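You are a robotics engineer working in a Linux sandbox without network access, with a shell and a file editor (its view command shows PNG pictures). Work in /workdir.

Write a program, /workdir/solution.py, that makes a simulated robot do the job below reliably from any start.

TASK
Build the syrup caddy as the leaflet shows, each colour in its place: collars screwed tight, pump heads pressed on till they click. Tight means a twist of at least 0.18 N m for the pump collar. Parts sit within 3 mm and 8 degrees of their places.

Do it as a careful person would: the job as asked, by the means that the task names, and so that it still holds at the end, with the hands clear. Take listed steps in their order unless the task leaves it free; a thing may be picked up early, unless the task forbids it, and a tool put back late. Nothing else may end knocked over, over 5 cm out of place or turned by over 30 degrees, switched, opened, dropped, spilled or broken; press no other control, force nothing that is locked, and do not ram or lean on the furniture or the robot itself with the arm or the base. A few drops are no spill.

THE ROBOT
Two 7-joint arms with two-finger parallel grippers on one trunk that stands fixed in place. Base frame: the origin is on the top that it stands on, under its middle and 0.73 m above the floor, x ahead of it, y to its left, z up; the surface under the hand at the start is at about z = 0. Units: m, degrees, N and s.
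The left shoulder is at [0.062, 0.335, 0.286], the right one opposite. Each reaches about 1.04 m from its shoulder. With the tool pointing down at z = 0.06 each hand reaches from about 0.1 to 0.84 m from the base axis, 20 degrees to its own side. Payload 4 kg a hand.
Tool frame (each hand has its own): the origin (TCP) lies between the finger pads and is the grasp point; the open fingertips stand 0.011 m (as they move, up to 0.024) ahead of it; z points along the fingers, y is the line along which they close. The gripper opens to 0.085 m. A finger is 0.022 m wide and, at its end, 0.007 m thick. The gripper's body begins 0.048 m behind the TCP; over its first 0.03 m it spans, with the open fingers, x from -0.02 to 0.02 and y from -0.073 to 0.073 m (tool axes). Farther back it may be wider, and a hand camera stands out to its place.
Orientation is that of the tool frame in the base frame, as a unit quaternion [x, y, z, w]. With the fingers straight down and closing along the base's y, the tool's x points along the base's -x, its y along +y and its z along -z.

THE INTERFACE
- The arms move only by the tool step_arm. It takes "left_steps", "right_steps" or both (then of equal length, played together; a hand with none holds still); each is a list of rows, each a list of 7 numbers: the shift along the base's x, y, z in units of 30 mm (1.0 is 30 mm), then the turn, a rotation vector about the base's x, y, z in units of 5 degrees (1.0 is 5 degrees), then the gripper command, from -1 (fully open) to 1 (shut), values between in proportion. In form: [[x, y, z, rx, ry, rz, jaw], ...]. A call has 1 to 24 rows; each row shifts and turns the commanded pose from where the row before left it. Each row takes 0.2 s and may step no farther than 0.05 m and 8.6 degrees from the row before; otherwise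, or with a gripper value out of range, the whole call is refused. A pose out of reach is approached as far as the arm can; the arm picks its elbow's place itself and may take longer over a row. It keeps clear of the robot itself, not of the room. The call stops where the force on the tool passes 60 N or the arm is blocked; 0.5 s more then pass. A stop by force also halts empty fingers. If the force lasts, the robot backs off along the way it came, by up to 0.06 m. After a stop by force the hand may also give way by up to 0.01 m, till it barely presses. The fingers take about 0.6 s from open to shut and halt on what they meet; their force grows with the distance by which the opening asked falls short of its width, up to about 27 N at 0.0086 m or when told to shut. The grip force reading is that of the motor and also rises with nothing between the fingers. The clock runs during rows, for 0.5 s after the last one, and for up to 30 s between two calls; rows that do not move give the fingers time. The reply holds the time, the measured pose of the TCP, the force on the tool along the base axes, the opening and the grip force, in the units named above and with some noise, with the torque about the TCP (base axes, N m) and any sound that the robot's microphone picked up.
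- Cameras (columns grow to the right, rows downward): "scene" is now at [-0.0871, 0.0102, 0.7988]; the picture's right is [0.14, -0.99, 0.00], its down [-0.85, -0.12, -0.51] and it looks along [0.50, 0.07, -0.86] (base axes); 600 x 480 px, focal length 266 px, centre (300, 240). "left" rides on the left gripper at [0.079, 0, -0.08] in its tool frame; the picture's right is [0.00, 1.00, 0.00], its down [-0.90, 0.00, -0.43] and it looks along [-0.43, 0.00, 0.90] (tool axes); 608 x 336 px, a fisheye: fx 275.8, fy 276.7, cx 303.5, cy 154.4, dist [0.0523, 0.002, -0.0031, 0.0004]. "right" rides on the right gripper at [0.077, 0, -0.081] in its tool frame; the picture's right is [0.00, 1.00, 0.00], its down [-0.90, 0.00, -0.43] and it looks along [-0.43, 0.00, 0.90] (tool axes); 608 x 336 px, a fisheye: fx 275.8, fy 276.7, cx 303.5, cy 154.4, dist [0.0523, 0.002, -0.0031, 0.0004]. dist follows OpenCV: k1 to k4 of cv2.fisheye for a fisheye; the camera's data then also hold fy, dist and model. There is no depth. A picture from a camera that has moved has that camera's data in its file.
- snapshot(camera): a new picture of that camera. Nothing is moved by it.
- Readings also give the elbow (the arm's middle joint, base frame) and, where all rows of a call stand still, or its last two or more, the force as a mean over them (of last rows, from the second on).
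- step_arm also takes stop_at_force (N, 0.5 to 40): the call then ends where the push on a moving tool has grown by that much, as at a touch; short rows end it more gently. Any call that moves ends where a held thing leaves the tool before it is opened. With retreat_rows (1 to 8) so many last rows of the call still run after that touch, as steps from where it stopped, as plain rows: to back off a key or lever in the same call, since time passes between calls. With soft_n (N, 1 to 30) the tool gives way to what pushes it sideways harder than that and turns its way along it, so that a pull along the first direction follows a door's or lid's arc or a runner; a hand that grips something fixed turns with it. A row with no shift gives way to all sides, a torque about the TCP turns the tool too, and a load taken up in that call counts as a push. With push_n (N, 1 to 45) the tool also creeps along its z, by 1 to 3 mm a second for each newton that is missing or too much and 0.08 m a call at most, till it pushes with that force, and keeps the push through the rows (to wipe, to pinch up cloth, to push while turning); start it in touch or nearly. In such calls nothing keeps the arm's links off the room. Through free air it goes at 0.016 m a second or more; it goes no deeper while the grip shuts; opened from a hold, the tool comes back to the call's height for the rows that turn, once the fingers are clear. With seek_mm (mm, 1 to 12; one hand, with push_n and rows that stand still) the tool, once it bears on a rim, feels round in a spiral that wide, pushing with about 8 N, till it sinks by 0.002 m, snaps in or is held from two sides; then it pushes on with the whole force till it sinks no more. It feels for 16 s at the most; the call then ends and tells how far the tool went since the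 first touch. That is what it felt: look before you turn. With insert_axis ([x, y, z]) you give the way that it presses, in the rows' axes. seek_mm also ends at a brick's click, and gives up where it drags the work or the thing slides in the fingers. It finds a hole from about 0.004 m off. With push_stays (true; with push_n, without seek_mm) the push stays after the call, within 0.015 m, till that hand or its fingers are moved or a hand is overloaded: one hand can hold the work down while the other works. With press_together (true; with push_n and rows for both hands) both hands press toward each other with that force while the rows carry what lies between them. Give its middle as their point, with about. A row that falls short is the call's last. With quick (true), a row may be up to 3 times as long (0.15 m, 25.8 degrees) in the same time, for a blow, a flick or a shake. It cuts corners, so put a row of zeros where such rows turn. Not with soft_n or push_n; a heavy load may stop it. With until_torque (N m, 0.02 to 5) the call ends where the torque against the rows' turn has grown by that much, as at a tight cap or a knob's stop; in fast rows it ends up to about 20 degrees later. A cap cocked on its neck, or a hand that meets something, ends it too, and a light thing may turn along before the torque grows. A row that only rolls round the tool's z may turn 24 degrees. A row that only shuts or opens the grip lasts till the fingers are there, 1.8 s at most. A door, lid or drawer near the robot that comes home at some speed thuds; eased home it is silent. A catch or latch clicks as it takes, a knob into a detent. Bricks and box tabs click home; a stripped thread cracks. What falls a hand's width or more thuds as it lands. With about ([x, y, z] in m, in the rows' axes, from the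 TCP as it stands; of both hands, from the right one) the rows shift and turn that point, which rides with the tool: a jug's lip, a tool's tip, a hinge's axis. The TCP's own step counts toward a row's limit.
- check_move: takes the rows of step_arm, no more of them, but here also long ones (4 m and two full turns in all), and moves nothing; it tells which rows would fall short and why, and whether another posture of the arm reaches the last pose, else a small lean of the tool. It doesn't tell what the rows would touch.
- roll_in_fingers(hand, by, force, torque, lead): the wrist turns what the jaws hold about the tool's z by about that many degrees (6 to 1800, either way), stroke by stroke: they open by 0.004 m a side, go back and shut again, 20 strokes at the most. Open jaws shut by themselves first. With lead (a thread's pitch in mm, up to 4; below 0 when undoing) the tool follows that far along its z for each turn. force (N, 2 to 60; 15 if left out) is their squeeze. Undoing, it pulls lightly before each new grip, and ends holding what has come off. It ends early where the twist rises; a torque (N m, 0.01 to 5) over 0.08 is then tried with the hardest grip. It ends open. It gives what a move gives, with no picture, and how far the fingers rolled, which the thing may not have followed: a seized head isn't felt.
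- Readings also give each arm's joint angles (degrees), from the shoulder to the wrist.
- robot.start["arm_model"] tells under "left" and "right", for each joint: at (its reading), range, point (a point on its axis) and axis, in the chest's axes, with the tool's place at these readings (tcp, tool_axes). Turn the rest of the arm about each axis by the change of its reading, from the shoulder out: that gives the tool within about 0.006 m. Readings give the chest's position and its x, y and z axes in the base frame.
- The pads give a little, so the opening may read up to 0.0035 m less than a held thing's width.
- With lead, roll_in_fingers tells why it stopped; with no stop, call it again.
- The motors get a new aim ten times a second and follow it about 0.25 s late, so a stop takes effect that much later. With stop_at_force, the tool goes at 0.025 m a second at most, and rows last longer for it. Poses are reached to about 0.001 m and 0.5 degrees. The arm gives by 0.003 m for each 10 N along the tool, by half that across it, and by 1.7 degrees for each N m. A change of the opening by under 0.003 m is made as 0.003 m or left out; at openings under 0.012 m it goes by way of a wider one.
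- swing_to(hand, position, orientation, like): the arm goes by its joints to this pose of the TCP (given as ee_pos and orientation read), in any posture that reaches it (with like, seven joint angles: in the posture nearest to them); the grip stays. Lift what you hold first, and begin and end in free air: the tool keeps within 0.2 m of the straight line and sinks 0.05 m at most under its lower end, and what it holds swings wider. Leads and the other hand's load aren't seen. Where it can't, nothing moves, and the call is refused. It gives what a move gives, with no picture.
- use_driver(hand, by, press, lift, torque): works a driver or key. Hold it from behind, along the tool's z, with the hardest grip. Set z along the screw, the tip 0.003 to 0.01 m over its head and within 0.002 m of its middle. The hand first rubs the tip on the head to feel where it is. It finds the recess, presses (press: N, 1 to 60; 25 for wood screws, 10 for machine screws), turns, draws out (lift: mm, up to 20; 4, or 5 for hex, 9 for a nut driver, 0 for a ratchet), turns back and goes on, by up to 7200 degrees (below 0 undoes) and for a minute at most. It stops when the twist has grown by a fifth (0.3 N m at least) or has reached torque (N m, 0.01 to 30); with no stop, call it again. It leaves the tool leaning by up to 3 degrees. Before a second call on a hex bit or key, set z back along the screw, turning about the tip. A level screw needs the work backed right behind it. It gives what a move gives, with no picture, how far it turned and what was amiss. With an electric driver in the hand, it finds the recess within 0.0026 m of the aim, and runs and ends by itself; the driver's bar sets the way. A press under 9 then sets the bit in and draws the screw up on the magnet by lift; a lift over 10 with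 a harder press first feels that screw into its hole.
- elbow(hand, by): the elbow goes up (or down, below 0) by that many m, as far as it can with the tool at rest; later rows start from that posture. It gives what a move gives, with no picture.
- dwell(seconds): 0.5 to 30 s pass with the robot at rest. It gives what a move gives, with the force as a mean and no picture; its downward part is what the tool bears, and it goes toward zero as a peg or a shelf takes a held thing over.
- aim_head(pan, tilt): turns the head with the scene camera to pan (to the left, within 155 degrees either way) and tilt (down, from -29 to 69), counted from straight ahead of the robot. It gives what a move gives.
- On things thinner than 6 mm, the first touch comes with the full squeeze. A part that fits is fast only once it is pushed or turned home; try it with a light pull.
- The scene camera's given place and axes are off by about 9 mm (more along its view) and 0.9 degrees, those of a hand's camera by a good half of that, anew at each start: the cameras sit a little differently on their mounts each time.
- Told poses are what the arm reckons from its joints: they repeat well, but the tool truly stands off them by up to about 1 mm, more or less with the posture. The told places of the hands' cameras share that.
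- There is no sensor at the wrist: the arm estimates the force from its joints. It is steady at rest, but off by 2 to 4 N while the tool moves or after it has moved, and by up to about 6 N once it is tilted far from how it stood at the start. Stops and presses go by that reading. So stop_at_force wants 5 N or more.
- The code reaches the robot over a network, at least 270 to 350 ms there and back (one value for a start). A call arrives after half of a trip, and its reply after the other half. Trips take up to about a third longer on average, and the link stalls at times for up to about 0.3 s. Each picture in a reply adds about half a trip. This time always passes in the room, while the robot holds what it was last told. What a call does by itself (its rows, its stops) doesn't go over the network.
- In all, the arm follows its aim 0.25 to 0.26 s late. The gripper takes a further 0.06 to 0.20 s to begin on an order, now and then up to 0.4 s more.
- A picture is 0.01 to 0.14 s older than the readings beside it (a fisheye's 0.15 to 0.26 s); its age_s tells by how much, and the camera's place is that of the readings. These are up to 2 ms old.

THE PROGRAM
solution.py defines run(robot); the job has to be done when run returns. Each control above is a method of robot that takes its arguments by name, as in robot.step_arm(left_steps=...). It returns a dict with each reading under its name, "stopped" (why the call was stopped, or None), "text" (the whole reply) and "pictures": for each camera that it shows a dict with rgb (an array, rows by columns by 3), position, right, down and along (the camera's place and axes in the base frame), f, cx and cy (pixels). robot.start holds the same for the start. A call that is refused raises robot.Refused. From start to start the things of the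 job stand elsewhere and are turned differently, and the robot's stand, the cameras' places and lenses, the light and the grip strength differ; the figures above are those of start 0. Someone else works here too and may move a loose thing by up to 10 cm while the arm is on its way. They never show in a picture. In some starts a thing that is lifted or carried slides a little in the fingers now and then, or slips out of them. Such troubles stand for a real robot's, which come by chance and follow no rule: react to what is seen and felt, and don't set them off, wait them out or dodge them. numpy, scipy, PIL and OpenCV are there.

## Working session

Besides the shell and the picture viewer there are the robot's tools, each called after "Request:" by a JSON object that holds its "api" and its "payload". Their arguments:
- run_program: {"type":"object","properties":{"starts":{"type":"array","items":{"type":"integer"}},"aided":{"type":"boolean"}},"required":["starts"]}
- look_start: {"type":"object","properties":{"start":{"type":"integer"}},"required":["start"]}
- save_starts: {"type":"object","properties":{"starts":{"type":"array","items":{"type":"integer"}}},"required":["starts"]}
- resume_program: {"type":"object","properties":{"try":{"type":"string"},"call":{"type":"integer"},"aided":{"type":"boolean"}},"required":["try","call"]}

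Start 0 reads:
time: 0.0
left_ee_pos: [0.458, 0.0409, 0.2479]
left_orientation: [0.0, 1.0, 0.0, 0.0]
left_contact_force: [0.0, 0.0, 0.0]
left_ft_torque: [0.0, 0.0, 0.0]
left_grip_width: 0.0853
left_gripper_force: 0.2
left_joint angles: [23.6, 29.1, -19.7, 80.8, 9.9, 71.8, 135.9]
left_elbow: [0.2479, 0.2539, 0.655]
right_ee_pos: [0.4713, -0.488, 0.2831]
right_orientation: [0.0, 1.0, 0.0, 0.001]
right_contact_force: [0.0, 0.0, 0.0]
right_ft_torque: [0.0, 0.0, 0.0]
right_grip_width: 0.0853
right_gripper_force: 0.1
right_joint angles: [11.8, 23.3, 48.5, 88.7, -17.9, 76.0, -141.3]
right_elbow: [0.2291, -0.3018, 0.6701]
chest position: [0.0001, 0.0002, 0.2859]
chest axes: [[1.0, -0.0002, 0.0], [0.0002, 1.0, 0.0], [0.0, 0.0, 1.0]]
head pan, tilt: [8.0, 59.6]
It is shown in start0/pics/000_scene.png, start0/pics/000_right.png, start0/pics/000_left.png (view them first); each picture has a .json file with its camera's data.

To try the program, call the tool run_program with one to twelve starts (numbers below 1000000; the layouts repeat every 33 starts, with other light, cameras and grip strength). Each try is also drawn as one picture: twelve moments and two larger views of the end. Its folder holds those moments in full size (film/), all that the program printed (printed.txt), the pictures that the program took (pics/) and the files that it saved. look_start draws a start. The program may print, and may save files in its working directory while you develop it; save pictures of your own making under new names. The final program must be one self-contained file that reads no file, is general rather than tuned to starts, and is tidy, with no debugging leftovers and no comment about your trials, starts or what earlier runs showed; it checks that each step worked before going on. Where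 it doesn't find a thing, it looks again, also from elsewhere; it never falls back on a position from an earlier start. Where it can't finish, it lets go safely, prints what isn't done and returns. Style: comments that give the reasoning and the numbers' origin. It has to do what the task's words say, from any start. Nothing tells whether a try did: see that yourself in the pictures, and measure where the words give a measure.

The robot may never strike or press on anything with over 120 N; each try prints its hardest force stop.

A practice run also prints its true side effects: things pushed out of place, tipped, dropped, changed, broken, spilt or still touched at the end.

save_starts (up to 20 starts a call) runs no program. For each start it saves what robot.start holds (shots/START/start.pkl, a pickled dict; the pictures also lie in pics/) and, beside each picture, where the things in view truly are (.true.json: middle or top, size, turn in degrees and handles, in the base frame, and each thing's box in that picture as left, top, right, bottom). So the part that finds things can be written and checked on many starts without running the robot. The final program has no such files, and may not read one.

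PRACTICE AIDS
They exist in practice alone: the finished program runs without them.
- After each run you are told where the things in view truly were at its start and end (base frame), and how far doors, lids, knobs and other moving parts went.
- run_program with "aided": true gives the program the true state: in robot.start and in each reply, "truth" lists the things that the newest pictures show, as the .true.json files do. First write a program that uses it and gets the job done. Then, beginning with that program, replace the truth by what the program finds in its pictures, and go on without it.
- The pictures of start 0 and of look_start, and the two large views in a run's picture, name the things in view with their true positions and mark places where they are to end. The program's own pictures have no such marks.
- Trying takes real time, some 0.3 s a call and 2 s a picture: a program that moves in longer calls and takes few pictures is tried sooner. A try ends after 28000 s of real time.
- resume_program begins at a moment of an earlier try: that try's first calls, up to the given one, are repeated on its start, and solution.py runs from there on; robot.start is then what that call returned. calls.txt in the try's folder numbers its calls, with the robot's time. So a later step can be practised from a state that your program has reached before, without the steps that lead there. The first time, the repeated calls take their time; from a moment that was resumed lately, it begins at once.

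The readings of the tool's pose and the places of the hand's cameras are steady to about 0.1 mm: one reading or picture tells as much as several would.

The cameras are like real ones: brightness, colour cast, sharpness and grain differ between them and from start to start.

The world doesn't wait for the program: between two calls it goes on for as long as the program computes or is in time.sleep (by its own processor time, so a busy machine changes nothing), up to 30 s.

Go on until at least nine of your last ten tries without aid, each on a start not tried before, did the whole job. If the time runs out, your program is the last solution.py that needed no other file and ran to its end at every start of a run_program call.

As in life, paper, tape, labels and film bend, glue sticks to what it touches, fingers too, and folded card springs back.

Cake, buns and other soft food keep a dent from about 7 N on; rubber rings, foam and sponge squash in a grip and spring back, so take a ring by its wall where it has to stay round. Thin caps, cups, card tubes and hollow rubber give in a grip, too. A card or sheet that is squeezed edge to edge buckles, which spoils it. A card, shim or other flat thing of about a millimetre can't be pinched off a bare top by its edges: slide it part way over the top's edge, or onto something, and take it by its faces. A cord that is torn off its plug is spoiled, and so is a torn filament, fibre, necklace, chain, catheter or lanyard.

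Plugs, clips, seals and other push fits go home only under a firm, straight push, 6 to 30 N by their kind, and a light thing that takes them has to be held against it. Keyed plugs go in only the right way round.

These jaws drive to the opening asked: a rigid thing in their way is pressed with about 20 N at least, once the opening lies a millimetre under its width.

```bash
cd /workdir; ls -laR . | head -50; cat start0/pics/*.json
```

```text
.:
total 16
drwxr-xr-x  4 agent agent 4096 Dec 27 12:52 .
drwxr-xr-x 22 root  root  4096 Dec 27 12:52 ..
drwxr-xr-x  2 agent agent 4096 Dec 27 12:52 pics
drwxr-xr-x  3 agent agent 4096 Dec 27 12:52 start0

./pics:
total 8
drwxr-xr-x 2 agent agent 4096 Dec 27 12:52 .
drwxr-xr-x 4 agent agent 4096 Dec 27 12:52 ..

./start0:
total 12
drwxr-xr-x 3 agent agent 4096 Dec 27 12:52 .
drwxr-xr-x 4 agent agent 4096 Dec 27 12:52 ..
drwxr-xr-x 2 agent agent 4096 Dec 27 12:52 pics

./start0/pics:
total 912
drwxr-xr-x 2 agent agent   4096 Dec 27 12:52 .
drwxr-xr-x 3 agent agent   4096 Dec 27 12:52 ..
-rw-r--r-- 1 agent agent    271 Jan  1  1970 000_left.json
-rw-r--r-- 1 agent agent 282431 Jan  1  1970 000_left.png
-rw-r--r-- 1 agent agent    271 Jan  1  1970 000_right.json
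-rw-r--r-- 1 agent agent 262716 Jan  1  1970 000_right.png
-rw-r--r-- 1 agent agent    199 Jan  1  1970 000_scene.json
-rw-r--r-- 1 agent agent 364534 Jan  1  1970 000_scene.png
{"position": [0.3781, 0.0406, 0.3291], "right": [0.0001, 1.0, -0.0008], "down": [0.9026, 0.0003, 0.4304], "along": [0.4304, -0.0008, -0.9026], "f": 275.8, "cx": 303.5, "cy": 154.4, "fy": 276.7, "dist": [0.0523, 0.002, -0.0031, 0.0004], "model": "fisheye", "age_s": 0.192}{"position": [0.3952, -0.4875, 0.365], "right": [0.0008, 1.0, -0.0007], "down": [0.9017, -0.0004, 0.4324], "along": [0.4324, -0.001, -0.9017], "f": 275.8, "cx": 303.5, "cy": 154.4, "fy": 276.7, "dist": [0.0523, 0.002, -0.0031, 0.0004], "model": "fisheye", "age_s": 0.219}{"position": [-0.0871, 0.0102, 0.7988], "right": [0.1381, -0.9904, 0.0], "down": [-0.8542, -0.1192, -0.5061], "along": [0.5012, 0.0699, -0.8625], "f": 266.3, "cx": 300.0, "cy": 240.0, "age_s": 0.029}
```

View /workdir/start0/pics/000_scene.png

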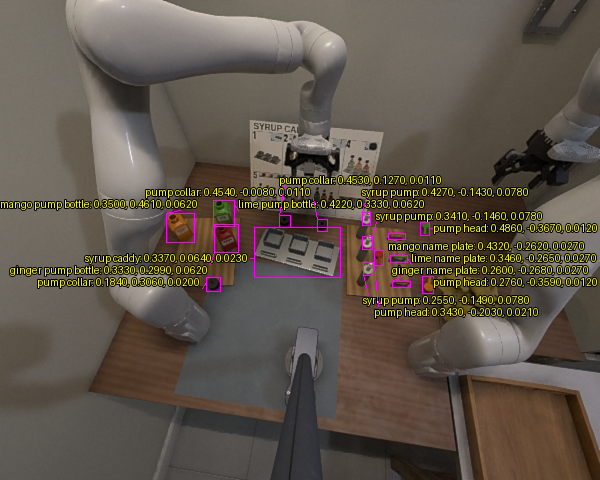

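View /workdir/start0/pics/000_right.png

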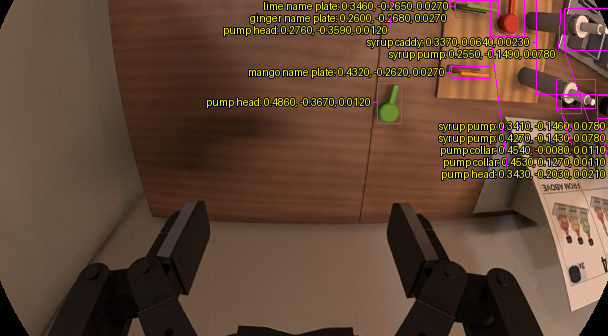

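View /workdir/start0/pics/000_left.png

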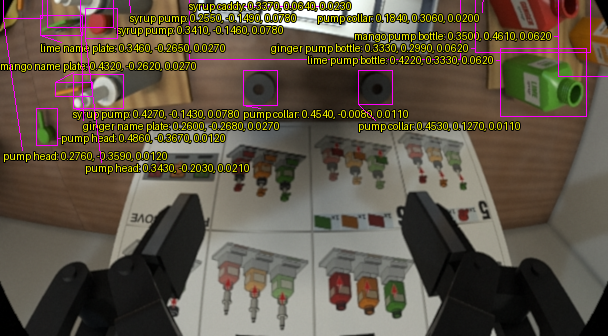

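Request:
{"api": "save_starts", "payload": {"starts": [0,1,2,3,4,5,6,7,8,9,10,11,12,13,14,15,16,17,18,19]}}

```text
shots/0: start.pkl, pics/000_scene.true.json, pics/000_right.true.json, pics/000_left.true.json
shots/1: start.pkl, pics/000_scene.true.json, pics/000_right.true.json, pics/000_left.true.json
shots/2: start.pkl, pics/000_scene.true.json, pics/000_right.true.json, pics/000_left.true.json
shots/3: start.pkl, pics/000_scene.true.json, pics/000_right.true.json, pics/000_left.true.json
shots/4: start.pkl, pics/000_scene.true.json, pics/000_right.true.json, pics/000_left.true.json
shots/5: start.pkl, pics/000_scene.true.json, pics/000_right.true.json, pics/000_left.true.json
shots/6: start.pkl, pics/000_scene.true.json, pics/000_right.true.json, pics/000_left.true.json
shots/7: start.pkl, pics/000_scene.true.json, pics/000_right.true.json, pics/000_left.true.json
shots/8: start.pkl, pics/000_scene.true.json, pics/000_right.true.json, pics/000_left.true.json
shots/9: start.pkl, pics/000_scene.true.json, pics/000_right.true.json, pics/000_left.true.json
shots/10: start.pkl, pics/000_scene.true.json, pics/000_right.true.json, pics/000_left.true.json
shots/11: start.pkl, pics/000_scene.true.json, pics/000_right.true.json, pics/000_left.true.json
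shots/12: start.pkl, pics/000_scene.true.json, pics/000_right.true.json, pics/000_left.true.json
shots/13: start.pkl, pics/000_scene.true.json, pics/000_right.true.json, pics/000_left.true.json
shots/14: start.pkl, pics/000_scene.true.json, pics/000_right.true.json, pics/000_left.true.json
shots/15: start.pkl, pics/000_scene.true.json, pics/000_right.true.json, pics/000_left.true.json
shots/16: start.pkl, pics/000_scene.true.json, pics/000_right.true.json, pics/000_left.true.json
shots/17: start.pkl, pics/000_scene.true.json, pics/000_right.true.json, pics/000_left.true.json
shots/18: start.pkl, pics/000_scene.true.json, pics/000_right.true.json, pics/000_left.true.json
shots/19: start.pkl, pics/000_scene.true.json, pics/000_right.true.json, pics/000_left.true.json
```

```bash
cd /workdir; nproc; free -g; python3 -c "import cv2, scipy, numpy, PIL, sys; print(cv2.__version__, scipy.__version__, numpy.__version__, PIL.__version__, sys.version)"; pip list 2>/dev/null
```

```text
2
               total        used        free      shared  buff/cache   available
Mem:               3           0           3           0           0           3
Swap:              0           0           0
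4.12.0 1.16.1 2.3.5 12.3.0 3.13.15 (main, Aug  5 2026, 12:25:43) [GCC 15.3.0]
```

```bash
cd /workdir; ls -R shots/0; cat shots/0/pics/000_scene.true.json; echo; python3 -c "
import pickle
s=pickle.load(open('shots/0/start.pkl','rb'))
for k,v in s.items():
    if k=='pictures':
        for c,p in v.items(): print(c,{a:(b if a!='rgb' else b.shape) for a,b in p.items()})
    else: print(k,repr(v))
"
```

```text
shots/0:
pics
start.pkl

shots/0/pics:
000_left.json
000_left.png
000_left.true.json
000_right.json
000_right.png
000_right.true.json
000_scene.json
000_scene.png
000_scene.true.json
{"time_s": 0.0, "things": [{"name": "syrup caddy", "centre": [0.337, 0.064, 0.023], "size": [0.27, 0.11, 0.045], "yaw": -99.0, "tilt": 0, "foot_top_z": [0.0, 0.045], "box": [254, 227, 340, 277]}, {"name": "lime pump bottle", "centre": [0.422, 0.333, 0.062], "size": [0.054, 0.054, 0.106], "yaw": 111.0, "tilt": 0, "foot_top_z": [0.009, 0.115], "box": [213, 200, 234, 226]}, {"name": "syrup pump", "centre": [0.255, -0.149, 0.078], "size": [0.028, 0.028, 0.138], "yaw": -88.0, "tilt": 0, "foot_top_z": [0.009, 0.147], "box": [363, 262, 373, 275]}, {"name": "lime name plate", "centre": [0.346, -0.265, 0.027], "size": [0.046, 0.004, 0.036], "yaw": -88.0, "tilt": 0, "foot_top_z": [0.009, 0.045], "box": [390, 255, 407, 262]}, {"name": "mango pump bottle", "centre": [0.35, 0.461, 0.062], "size": [0.054, 0.054, 0.106], "yaw": 137.0, "tilt": 0, "foot_top_z": [0.009, 0.115], "box": [166, 213, 194, 242]}, {"name": "syrup pump", "centre": [0.341, -0.146, 0.078], "size": [0.028, 0.028, 0.138], "yaw": -88.0, "tilt": 0, "foot_top_z": [0.009, 0.147], "box": [362, 236, 372, 249]}, {"name": "mango name plate", "centre": [0.432, -0.262, 0.027], "size": [0.046, 0.004, 0.036], "yaw": -88.0, "tilt": 0, "foot_top_z":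 [0.009, 0.045], "box": [388, 233, 405, 239]}, {"name": "ginger pump bottle", "centre": [0.333, 0.299, 0.062], "size": [0.054, 0.054, 0.106], "yaw": -53.0, "tilt": 0, "foot_top_z": [0.009, 0.115], "box": [214, 224, 238, 252]}, {"name": "syrup pump", "centre": [0.427, -0.143, 0.078], "size": [0.028, 0.028, 0.138], "yaw": -88.0, "tilt": 0, "foot_top_z": [0.009, 0.147], "box": [362, 212, 370, 225]}, {"name": "ginger name plate", "centre": [0.26, -0.268, 0.027], "size": [0.046, 0.004, 0.036], "yaw": -88.0, "tilt": 0, "foot_top_z": [0.009, 0.045], "box": [392, 281, 410, 287]}, {"name": "pump collar", "centre": [0.184, 0.306, 0.02], "size": [0.036, 0.036, 0.021], "yaw": 113.0, "tilt": 0, "foot_top_z": [0.009, 0.03], "box": [206, 277, 220, 291]}, {"name": "pump head", "centre": [0.486, -0.367, 0.012], "size": [0.028, 0.054, 0.023], "yaw": -99.0, "tilt": 0, "foot_top_z": [0.0, 0.023], "box": [420, 222, 429, 235]}, {"name": "pump collar", "centre": [0.454, -0.008, 0.011], "size": [0.036, 0.036, 0.021], "yaw": -146.0, "tilt": 0, "foot_top_z": [0.0, 0.021], "box": [317, 219, 327, 231]}, {"name": "pump head", "centre": [0.276, -0.359, 0.012], "size": [0.028, 0.054, 0.023], "yaw": 76.0, "tilt": 0, "foot_top_z": [0.0, 0.023], "box": [422, 276, 433, 293]}, {"name": "pump collar", "centre": [0.453, 0.127, 0.011], "size": [0.036, 0.036, 0.021], "yaw": -112.0, "tilt": 0, "foot_top_z": [0.0, 0.021], "box": [279, 215, 290, 227]}, {"name": "pump head", "centre": [0.343, -0.203, 0.021], "size": [0.028, 0.054, 0.023], "yaw": -88.0, "tilt": 0, "foot_top_z": [0.009, 0.032], "box": [374, 250, 383, 265]}]}
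stopped None
text 'time: 0.0\nleft_ee_pos: [0.458, 0.0409, 0.2479]\nleft_orientation: [0.0, 1.0, 0.0, 0.0]\nleft_contact_force: [0.0, 0.0, 0.0]\nleft_ft_torque: [0.0, 0.0, 0.0]\nleft_grip_width: 0.0853\nleft_gripper_force: 0.2\nleft_joint angles: [23.6, 29.1, -19.7, 80.8, 9.9, 71.8, 135.9]\nleft_elbow: [0.2479, 0.2539, 0.655]\nright_ee_pos: [0.4713, -0.488, 0.2831]\nright_orientation: [0.0, 1.0, 0.0, 0.001]\nright_contact_force: [0.0, 0.0, 0.0]\nright_ft_torque: [0.0, 0.0, 0.0]\nright_grip_width: 0.0853\nright_gripper_force: 0.1\nright_joint angles: [11.8, 23.3, 48.5, 88.7, -17.9, 76.0, -141.3]\nright_elbow: [0.2291, -0.3018, 0.6701]\nchest position: [0.0001, 0.0002, 0.2859]\nchest axes: [[1.0, -0.0002, 0.0], [0.0002, 1.0, 0.0], [0.0, 0.0, 1.0]]\nhead pan, tilt: [8.0, 59.6]'
time 0.0
left_ee_pos [0.458, 0.0409, 0.2479]
left_orientation [0.0, 1.0, 0.0, 0.0]
left_contact_force [0.0, 0.0, 0.0]
left_ft_torque [0.0, 0.0, 0.0]
left_grip_width 0.0853
left_gripper_force 0.2
left_joint angles [23.6, 29.1, -19.7, 80.8, 9.9, 71.8, 135.9]
left_elbow [0.2479, 0.2539, 0.655]
right_ee_pos [0.4713, -0.488, 0.2831]
right_orientation [0.0, 1.0, 0.0, 0.001]
right_contact_force [0.0, 0.0, 0.0]
right_ft_torque [0.0, 0.0, 0.0]
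right_grip_width 0.0853
right_gripper_force 0.1
right_joint angles [11.8, 23.3, 48.5, 88.7, -17.9, 76.0, -141.3]
right_elbow [0.2291, -0.3018, 0.6701]
chest position [0.0001, 0.0002, 0.2859]
chest axes [[1.0, -0.0002, 0.0], [0.0002, 1.0, 0.0], [0.0, 0.0, 1.0]]
head pan, tilt [8.0, 59.6]
scene {'position': array([-0.0871,  0.0102,  0.7988]), 'right': array([ 0.1381, -0.9904,  0.    ]), 'down': array([-0.8542, -0.1192, -0.5061]), 'along': array([ 0.5012,  0.0699, -0.8625]), 'f': 266.3, 'cx': 300.0, 'cy': 240.0, 'age_s': 0.029, 'rgb': (480, 600, 3)}
right {'position': array([ 0.3952, -0.4875,  0.365 ]), 'right': array([ 8.e-04,  1.e+00, -7.e-04]), 'down': array([ 9.017e-01, -4.000e-04,  4.324e-01]), 'along': array([ 0.4324, -0.001 , -0.9017]), 'f': 275.8, 'cx': 303.5, 'cy': 154.4, 'fy': 276.7, 'dist': array([ 0.0523,  0.002 , -0.0031,  0.0004]), 'model': 'fisheye', 'age_s': 0.219, 'rgb': (336, 608, 3)}
left {'position': array([0.3781, 0.0406, 0.3291]), 'right': array([ 1.e-04,  1.e+00, -8.e-04]), 'down': array([9.026e-01, 3.000e-04, 4.304e-01]), 'along': array([ 4.304e-01, -8.000e-04, -9.026e-01]), 'f': 275.8, 'cx': 303.5, 'cy': 154.4, 'fy': 276.7, 'dist': array([ 0.0523,  0.002 , -0.0031,  0.0004]), 'model': 'fisheye', 'age_s': 0.192, 'rgb': (336, 608, 3)}
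arm_model {'left': {'at': [23.6, 29.07, -19.73, 80.82, 9.92, 71.8, 135.87], 'range': [[-175.0, 175.0], [-126.0, 126.0], [-175.0, 175.0], [2.0, 145.0], [-175.0, 175.0], [-117.0, 117.0], [-175.0, 175.0]], 'point': [[0.06, 0.33, -0.1283], [0.0622, 0.3349, 0.0], [0.1584, 0.2998, 0.1839], [0.2479, 0.2542, 0.3688], [0.3859, 0.1116, 0.3048], [0.4581, 0.0414, 0.2718], [0.4579, 0.0411, 0.1043]], 'axis': [[0.0, 0.0, -1.0], [0.4003, 0.9164, 0.0], [0.4453, -0.1945, 0.874], [0.6472, 0.7445, -0.164], [0.6819, -0.6615, -0.3121], [0.6962, 0.7178, -0.0004], [-0.0001, -0.0005, -1.0]], 'slides': [False, False, False, False, False, False, False], 'tcp': [0.4579, 0.0411, -0.0377], 'tool_axes': [[-1.0, -0.0001, 0.0001], [-0.0001, 1.0, -0.0005], [-0.0001, -0.0005, -1.0]]}, 'right': {'at': [11.82, 23.33, 48.52, 88.67, -17.86, 75.96, -141.33], 'range': [[-175.0, 175.0], [-126.0, 126.0], [-175.0, 175.0], [2.0, 145.0], [-175.0, 175.0], [-117.0, 117.0], [-175.0, 175.0]], 'point': [[0.06, -0.33, -0.1283], [0.0611, -0.3353, 0.0], [0.144, -0.3244, 0.1932], [0.229, -0.3023, 0.3845], [0.3903, -0.4237, 0.3324], [0.4706, -0.4879, 0.3068], [0.4711, -0.4878, 0.1394]], 'axis': [[0.0, 0.0, 1.0], [-0.2049, 0.9788, 0.0], [-0.3877, -0.0812, -0.9182], [0.5376, 0.7893, -0.2968], [-0.7576, 0.6066, 0.241], [0.6252, 0.7804, 0.0009], [-0.0019, 0.0003, 1.0]], 'slides': [False, False, False, False, False, False, False], 'tcp': [0.4713, -0.4878, -0.0027], 'tool_axes': [[-1.0, 0.0005, -0.0019], [0.0005, 1.0, -0.0003], [0.0019, -0.0003, -1.0]]}}
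```

```bash
cd /workdir; mkdir -p tmp; python3 -c "
from PIL import Image
W=Image.new('RGB',(1800,1440))
for i in range(12):
    im=Image.open(f'shots/{i}/pics/000_scene.png').crop((130,90,470,330)).resize((600,360),Image.LANCZOS)
    W.paste(im,((i%3)*600,(i//3)*360))
W.save('tmp/a.png')
Image.open('shots/0/pics/000_scene.png').crop((140,100,460,320)).resize((1600,1100),Image.LANCZOS).save('tmp/b.png')
"
```

```text
(no output)
```

View /workdir/tmp/a.png

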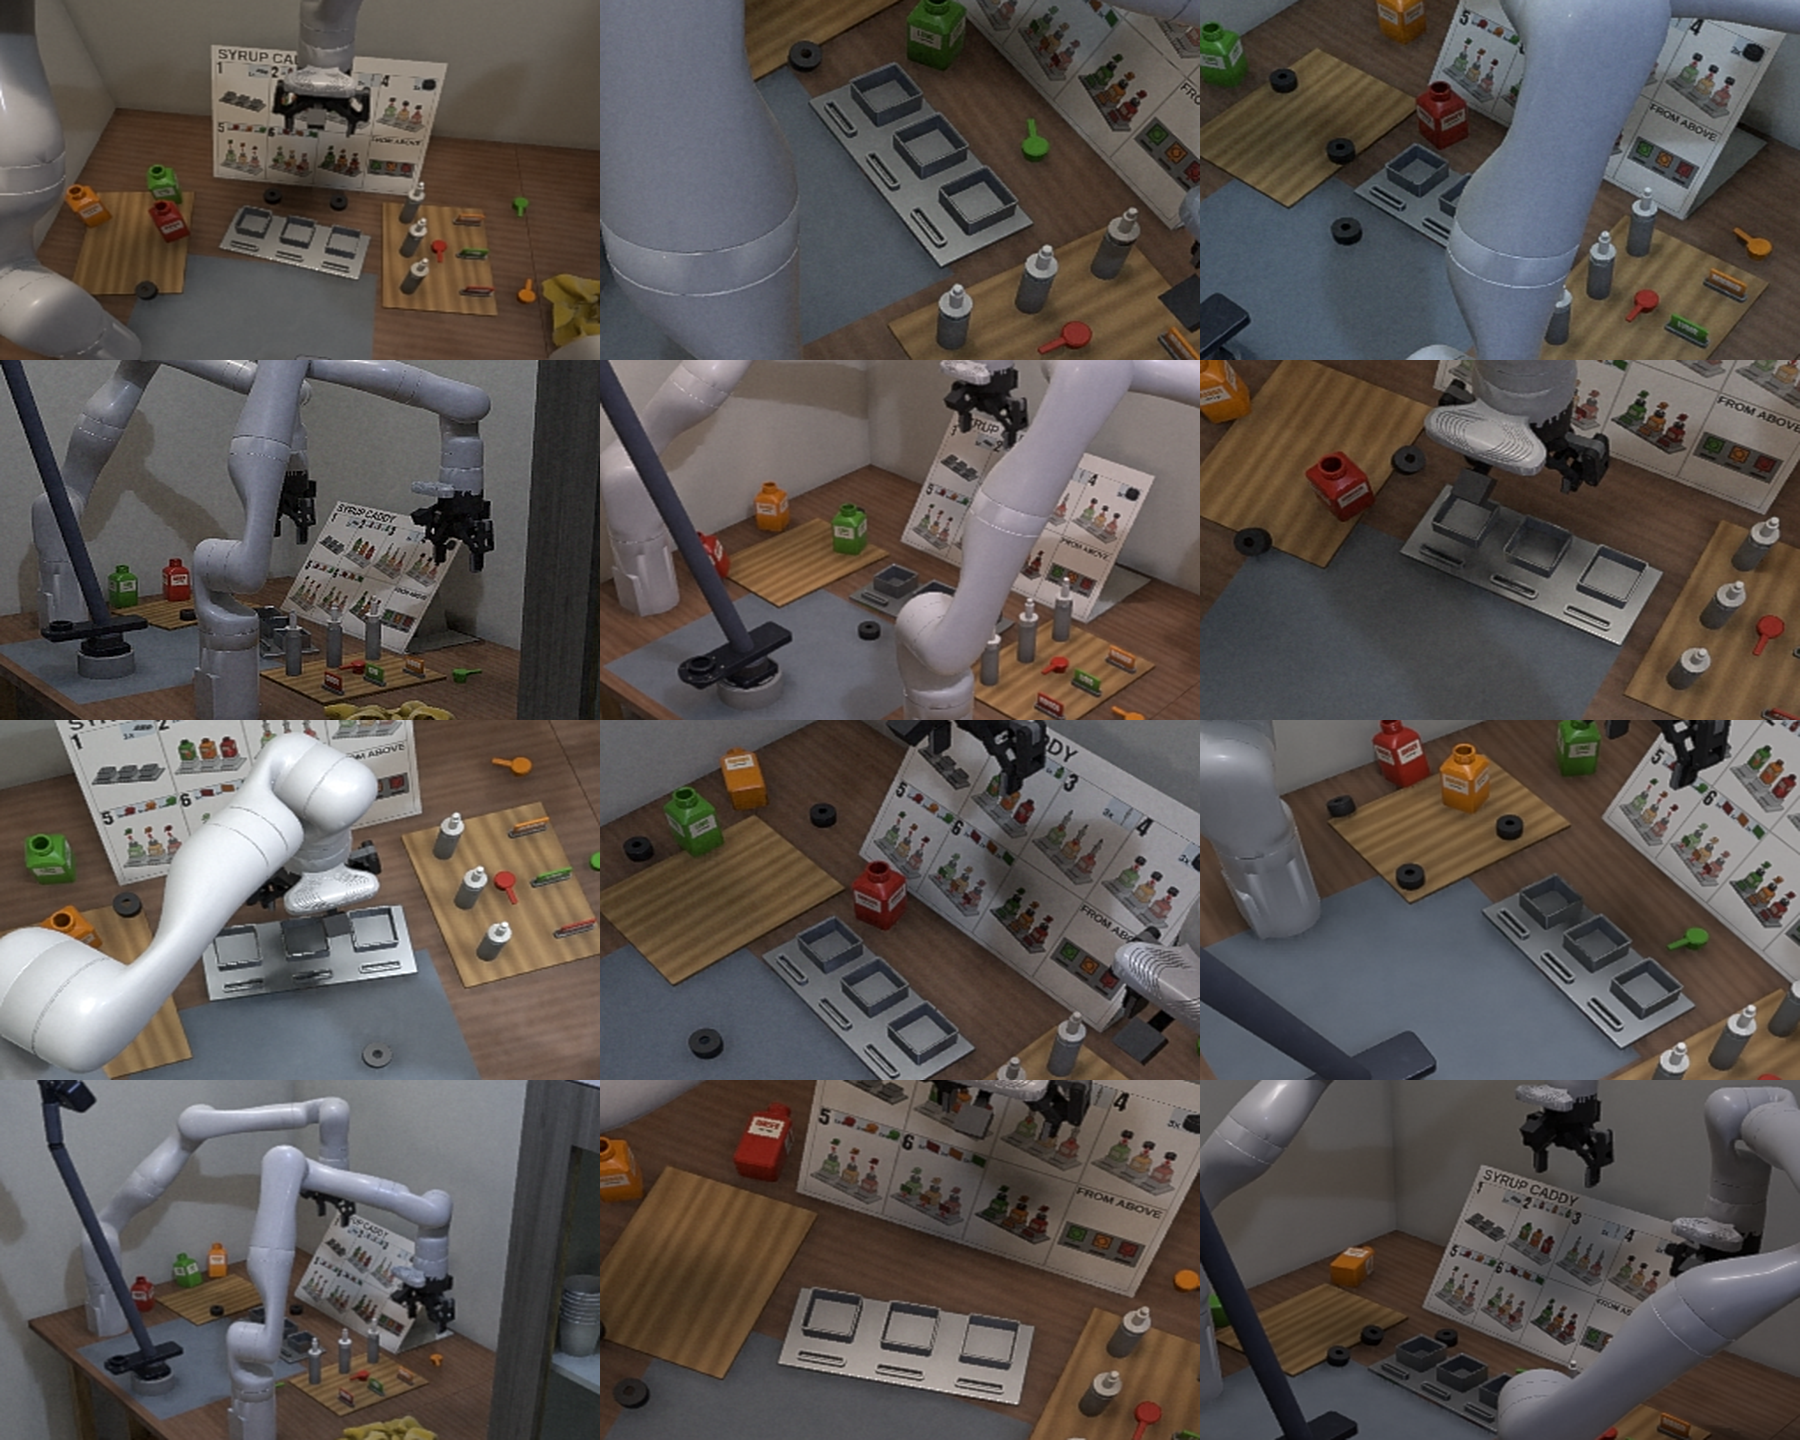

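View /workdir/tmp/b.png

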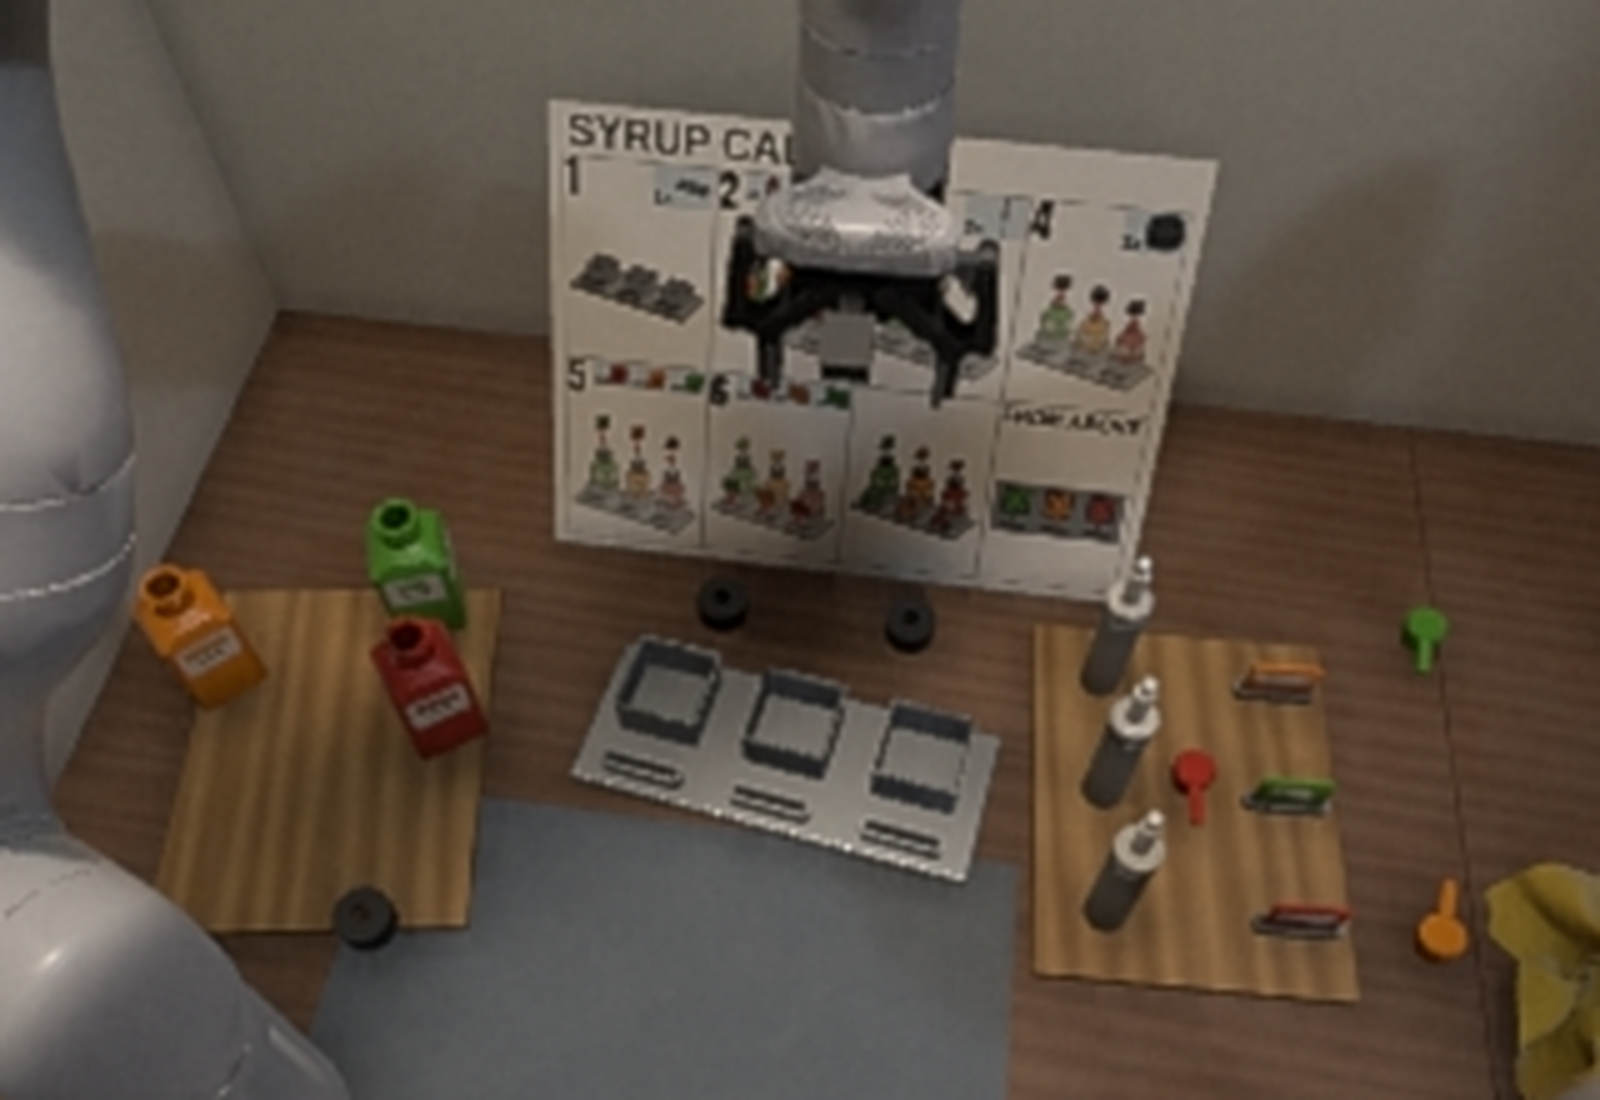

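Request:
{"api": "save_starts", "payload": {"starts": [20,21,22,23,24,25,26,27,28,29,30,31,32,33,34,35]}}

```text
shots/20: start.pkl, pics/000_scene.true.json, pics/000_right.true.json, pics/000_left.true.json
shots/21: start.pkl, pics/000_scene.true.json, pics/000_right.true.json, pics/000_left.true.json
shots/22: start.pkl, pics/000_scene.true.json, pics/000_right.true.json, pics/000_left.true.json
shots/23: start.pkl, pics/000_scene.true.json, pics/000_right.true.json, pics/000_left.true.json
shots/24: start.pkl, pics/000_scene.true.json, pics/000_right.true.json, pics/000_left.true.json
shots/25: start.pkl, pics/000_scene.true.json, pics/000_right.true.json, pics/000_left.true.json
shots/26: start.pkl, pics/000_scene.true.json, pics/000_right.true.json, pics/000_left.true.json
shots/27: start.pkl, pics/000_scene.true.json, pics/000_right.true.json, pics/000_left.true.json
shots/28: start.pkl, pics/000_scene.true.json, pics/000_right.true.json, pics/000_left.true.json
shots/29: start.pkl, pics/000_scene.true.json, pics/000_right.true.json, pics/000_left.true.json
shots/30: start.pkl, pics/000_scene.true.json, pics/000_right.true.json, pics/000_left.true.json
shots/31: start.pkl, pics/000_scene.true.json, pics/000_right.true.json, pics/000_left.true.json
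shots/32: start.pkl, pics/000_scene.true.json, pics/000_right.true.json, pics/000_left.true.json
shots/33: start.pkl, pics/000_scene.true.json, pics/000_right.true.json, pics/000_left.true.json
shots/34: start.pkl, pics/000_scene.true.json, pics/000_right.true.json, pics/000_left.true.json
shots/35: start.pkl, pics/000_scene.true.json, pics/000_right.true.json, pics/000_left.true.json
```

Request:
{"api": "look_start", "payload": {"start": 1}}

```text
time: 0.0
left_ee_pos: [0.5427, -0.0066, 0.3347]
left_orientation: [-0.001, 1.0, 0.0, -0.001]
left_contact_force: [0.0, 0.0, 0.0]
left_ft_torque: [0.0, 0.0, 0.0]
left_grip_width: 0.0852
left_gripper_force: 0.0
left_joint angles: [31.9, 41.6, -8.0, 40.9, 5.3, 97.8, 142.7]
left_elbow: [0.299, 0.187, 0.6009]
right_ee_pos: [0.3933, -0.4261, 0.3184]
right_orientation: [0.0, 1.0, 0.0, 0.0]
right_contact_force: [0.0, 0.0, 0.0]
right_ft_torque: [0.0, 0.0, 0.0]
right_grip_width: 0.0852
right_gripper_force: 0.1
right_joint angles: [51.8, 21.1, 92.7, 100.0, -21.3, 81.6, -135.7]
right_elbow: [0.1669, -0.2139, 0.676]
chest position: [-0.0001, -0.0, 0.2859]
chest axes: [[1.0, -0.0002, 0.0], [0.0002, 1.0, 0.0], [0.0, 0.0, 1.0]]
pictures: runs/003_start1/pics/000_scene.png, runs/003_start1/pics/000_right.png, runs/003_start1/pics/000_left.png
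```

```bash
cd /workdir; cat > tmp/tab.py <<'E'
import json,pickle,glob,numpy as np
import matplotlib
E
python3 -c "import matplotlib" ; cat > tmp/tab.py <<'E'
import json,pickle,glob,numpy as np
allt={}
for s in range(36):
    T={}
    for c in ['scene','left','right']:
        for t in json.load(open(f'shots/{s}/pics/000_{c}.true.json'))['things']:
            T[(t['name'],tuple(t['centre']))]=t
    allt[s]=list(T.values())
    st=pickle.load(open(f'shots/{s}/start.pkl','rb'))
    p=st['pictures']['scene']
    print(s,len(T),'L',st['left_ee_pos'],'R',st['right_ee_pos'],'cam',p['position'],round(p['f']), 'head' ,st.get('head pan, tilt'), st['chest position'])
pickle.dump(allt,open('tmp/allt.pkl','wb'))
names=sorted({t['name'] for v in allt.values() for t in v})
for n in names:
    a=np.array([t['centre']+[t['yaw'],t['tilt']]+t['size'] for v in allt.values() for t in v if t['name']==n])
    print(n,len(a),a.min(0),a.max(0))
E
python3 tmp/tab.py
```

```text
0 16 L [0.458, 0.0409, 0.2479] R [0.4713, -0.488, 0.2831] cam [-0.0871  0.0102  0.7988] 266 head [8.0, 59.6] [0.0001, 0.0002, 0.2859]
1 16 L [0.5427, -0.0066, 0.3347] R [0.3933, -0.4261, 0.3184] cam [ 0.0719 -0.518   0.9037] 578 head None [-0.0001, -0.0, 0.2859]
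2 16 L [0.5409, -0.052, 0.3302] R [0.4695, -0.5065, 0.3138] cam [-0.2286 -0.6348  1.1669] 659 head None [0.0, 0.0001, 0.2857]
3 16 L [0.3766, -0.0108, 0.247] R [0.4836, -0.3685, 0.2448] cam [-0.7909 -1.7983  0.6853] 659 head None [0.0, 0.0001, 0.2858]
4 16 L [0.5433, -0.0002, 0.3031] R [0.4547, -0.5994, 0.282] cam [-0.775  -1.0844  1.2012] 659 head None [-0.0, -0.0002, 0.2858]
5 16 L [0.3757, 0.0091, 0.2671] R [0.4038, -0.481, 0.3197] cam [ 0.0255 -0.1553  1.0598] 579 head None [-0.0, 0.0001, 0.2858]
6 16 L [0.3768, 0.0032, 0.2654] R [0.4682, -0.5274, 0.2573] cam [-0.0345  0.1437  1.4443] 659 head None [0.0001, 0.0001, 0.2857]
7 16 L [0.5435, 0.0108, 0.3305] R [0.4294, -0.3341, 0.3147] cam [ 0.0517 -0.4431  0.9441] 534 head None [0.0001, -0.0, 0.2859]
8 16 L [0.3688, 0.0738, 0.3432] R [0.4241, -0.3399, 0.3212] cam [-0.0883 -0.3784  0.9106] 505 head None [-0.0002, 0.0001, 0.2856]
9 16 L [0.5422, 0.0343, 0.3396] R [0.44, -0.4312, 0.2571] cam [-1.0125 -1.9951  1.5365] 659 head None [0.0, 0.0001, 0.2861]
10 16 L [0.5427, 0.0014, 0.3239] R [0.4405, -0.3184, 0.3094] cam [ 0.0066 -0.1156  1.1102] 601 head None [-0.0001, 0.0001, 0.2858]
11 16 L [0.5432, 0.0176, 0.3511] R [0.4423, -0.3157, 0.2606] cam [-0.7168 -0.9267  1.0461] 659 head None [0.0001, -0.0003, 0.2859]
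12 16 L [0.543, -0.0194, 0.3274] R [0.3492, -0.2994, 0.3462] cam [ 0.0219 -0.1158  1.0569] 593 head None [0.0001, 0.0002, 0.2858]
13 16 L [0.3766, 0.0037, 0.2701] R [0.4486, -0.4379, 0.285] cam [-0.2065 -1.1439  1.265 ] 659 head None [0.0001, -0.0, 0.286]
14 16 L [0.3768, 0.0109, 0.2694] R [0.4332, -0.3285, 0.2546] cam [ 0.1225 -0.8508  0.4835] 659 head None [-0.0001, 0.0001, 0.2857]
15 16 L [0.5352, -0.0898, 0.2585] R [0.4245, -0.6211, 0.2699] cam [-0.0793 -0.193   1.0881] 562 head None [0.0001, -0.0001, 0.2858]
16 16 L [0.5887, 0.0398, 0.2645] R [0.5086, -0.4465, 0.2828] cam [-0.1674 -0.683   1.1456] 659 head None [-0.0001, 0.0, 0.2859]
17 16 L [0.451, 0.0906, 0.2602] R [0.4417, -0.3172, 0.2984] cam [ 0.0467 -0.4291  0.9386] 555 head None [0.0002, 0.0, 0.2858]
18 16 L [0.4535, 0.0738, 0.353] R [0.5306, -0.4029, 0.2523] cam [ 0.0753 -0.0836  1.0701] 659 head None [-0.0002, -0.0001, 0.2857]
19 16 L [0.451, 0.0849, 0.3463] R [0.4683, -0.411, 0.3044] cam [-0.1816 -0.9509  1.4583] 659 head None [0.0001, -0.0001, 0.2857]
20 16 L [0.4564, 0.0564, 0.2519] R [0.4018, -0.3662, 0.3465] cam [-0.0733 -0.5552  1.1959] 659 head None [0.0001, -0.0, 0.2858]
21 16 L [0.5434, 0.0216, 0.3031] R [0.4289, -0.4752, 0.3398] cam [-0.2483 -1.1636  1.3637] 659 head None [0.0, -0.0001, 0.2856]
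22 16 L [0.5362, 0.0866, 0.3047] R [0.5594, -0.4363, 0.2586] cam [-0.6207 -0.9834  1.2526] 659 head None [0.0, -0.0, 0.2858]
23 16 L [0.5434, 0.0117, 0.285] R [0.5214, -0.4246, 0.2674] cam [ 0.0619 -0.6885  0.7909] 516 head None [0.0001, -0.0001, 0.2857]
24 16 L [0.3755, -0.0268, 0.2497] R [0.4567, -0.5157, 0.3227] cam [-0.0731 -0.0734  1.0701] 594 head None [0.0002, -0.0, 0.2859]
25 16 L [0.4553, 0.0647, 0.2726] R [0.3881, -0.3806, 0.3307] cam [ 0.1064 -0.4827  0.9361] 508 head None [0.0001, 0.0001, 0.2859]
26 16 L [0.5398, 0.0611, 0.3317] R [0.4712, -0.4032, 0.2733] cam [ 0.005  -0.8133  0.4051] 555 head None [0.0001, 0.0001, 0.286]
27 16 L [0.3762, 0.0239, 0.2654] R [0.4094, -0.4434, 0.2808] cam [-0.384  -1.0231  1.3366] 659 head None [0.0, -0.0001, 0.2857]
28 16 L [0.4543, 0.0669, 0.2718] R [0.4511, -0.3026, 0.3005] cam [ 0.0178 -0.4339  0.9509] 562 head None [-0.0002, -0.0, 0.2857]
29 16 L [0.4471, 0.1034, 0.3188] R [0.5052, -0.4323, 0.3175] cam [ 0.0176 -0.102   1.0757] 543 head None [0.0, 0.0001, 0.2857]
30 16 L [0.3727, -0.0517, 0.2652] R [0.4679, -0.5891, 0.2512] cam [-0.3591 -1.3866  1.0862] 659 head None [0.0, -0.0, 0.2858]
31 16 L [0.5436, 0.0045, 0.3368] R [0.4314, -0.5127, 0.3081] cam [-0.3923 -1.1496  1.2479] 659 head None [-0.0002, 0.0002, 0.286]
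32 16 L [0.3758, 0.0256, 0.2603] R [0.4699, -0.4461, 0.2757] cam [ 0.0535 -0.778   0.7407] 571 head None [0.0, 0.0001, 0.2857]
33 16 L [0.5419, 0.0403, 0.2994] R [0.4293, -0.333, 0.2638] cam [ 0.0353 -0.4675  0.9614] 605 head None [0.0, 0.0001, 0.2857]
34 16 L [0.5404, -0.0526, 0.2932] R [0.4359, -0.5102, 0.244] cam [-0.4941 -1.2201  1.0868] 659 head None [0.0002, 0.0002, 0.2856]
35 16 L [0.543, 0.0087, 0.3] R [0.4468, -0.6054, 0.2562] cam [-0.1872 -1.2363  0.5442] 659 head None [-0.0001, 0.0003, 0.2858]
ginger name plate 36 [ 2.50e-01 -3.84e-01  2.70e-02 -9.80e+01  0.00e+00  4.60e-02  4.00e-03
  3.60e-02] [ 3.10e-01 -2.68e-01  2.70e-02 -8.20e+01  0.00e+00  4.60e-02  4.00e-03
  3.60e-02]
ginger pump bottle 36 [ 1.48e-01  7.60e-02  2.60e-02 -1.79e+02  0.00e+00  5.40e-02  5.40e-02
  1.06e-01] [5.95e-01 4.93e-01 6.20e-02 1.68e+02 8.80e+01 5.40e-02 5.40e-02 1.06e-01]
lime name plate 36 [ 3.36e-01 -3.84e-01  2.70e-02 -9.80e+01  0.00e+00  4.60e-02  4.00e-03
  3.60e-02] [ 3.96e-01 -2.65e-01  2.70e-02 -8.20e+01  0.00e+00  4.60e-02  4.00e-03
  3.60e-02]
lime pump bottle 36 [ 1.83e-01  8.60e-02  2.60e-02 -1.79e+02  0.00e+00  5.40e-02  5.40e-02
  1.06e-01] [6.59e-01 4.96e-01 6.20e-02 1.56e+02 8.80e+01 5.40e-02 5.40e-02 1.06e-01]
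mango name plate 36 [ 4.22e-01 -3.86e-01  2.70e-02 -9.80e+01  0.00e+00  4.60e-02  4.00e-03
  3.60e-02] [ 4.82e-01 -2.62e-01  2.70e-02 -8.20e+01  0.00e+00  4.60e-02  4.00e-03
  3.60e-02]
mango pump bottle 36 [ 1.59e-01  2.80e-02  2.60e-02 -1.79e+02  0.00e+00  5.40e-02  5.40e-02
  1.06e-01] [6.53e-01 4.61e-01 6.20e-02 1.79e+02 8.80e+01 5.40e-02 5.40e-02 1.06e-01]
pump collar 108 [ 1.40e-01 -1.08e-01  1.10e-02 -1.76e+02  0.00e+00  3.60e-02  3.60e-02
  2.10e-02] [6.27e-01 4.63e-01 2.00e-02 1.73e+02 2.90e+01 3.60e-02 3.60e-02 2.10e-02]
pump head 108 [ 9.70e-02 -4.65e-01  1.00e-02 -1.79e+02  0.00e+00  2.80e-02  5.40e-02
  2.30e-02] [6.31e-01 9.00e-03 2.10e-02 1.76e+02 1.80e+02 2.80e-02 5.40e-02 2.30e-02]
syrup caddy 36 [ 3.20e-01 -5.00e-02  2.30e-02 -1.16e+02  0.00e+00  2.70e-01  1.10e-01
  4.50e-02] [ 4.03e-01  6.40e-02  2.30e-02 -7.50e+01  0.00e+00  2.70e-01  1.10e-01
  4.50e-02]
syrup pump 108 [ 2.51e-01 -2.68e-01  7.80e-02 -9.80e+01  0.00e+00  2.80e-02  2.80e-02
  1.38e-01] [ 4.84e-01 -1.43e-01  7.80e-02 -8.20e+01  0.00e+00  2.80e-02  2.80e-02
  1.38e-01]Traceback (most recent call last):
  File "<string>", line 1, in <module>
    import matplotlib
ModuleNotFoundError: No module named 'matplotlib'
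```

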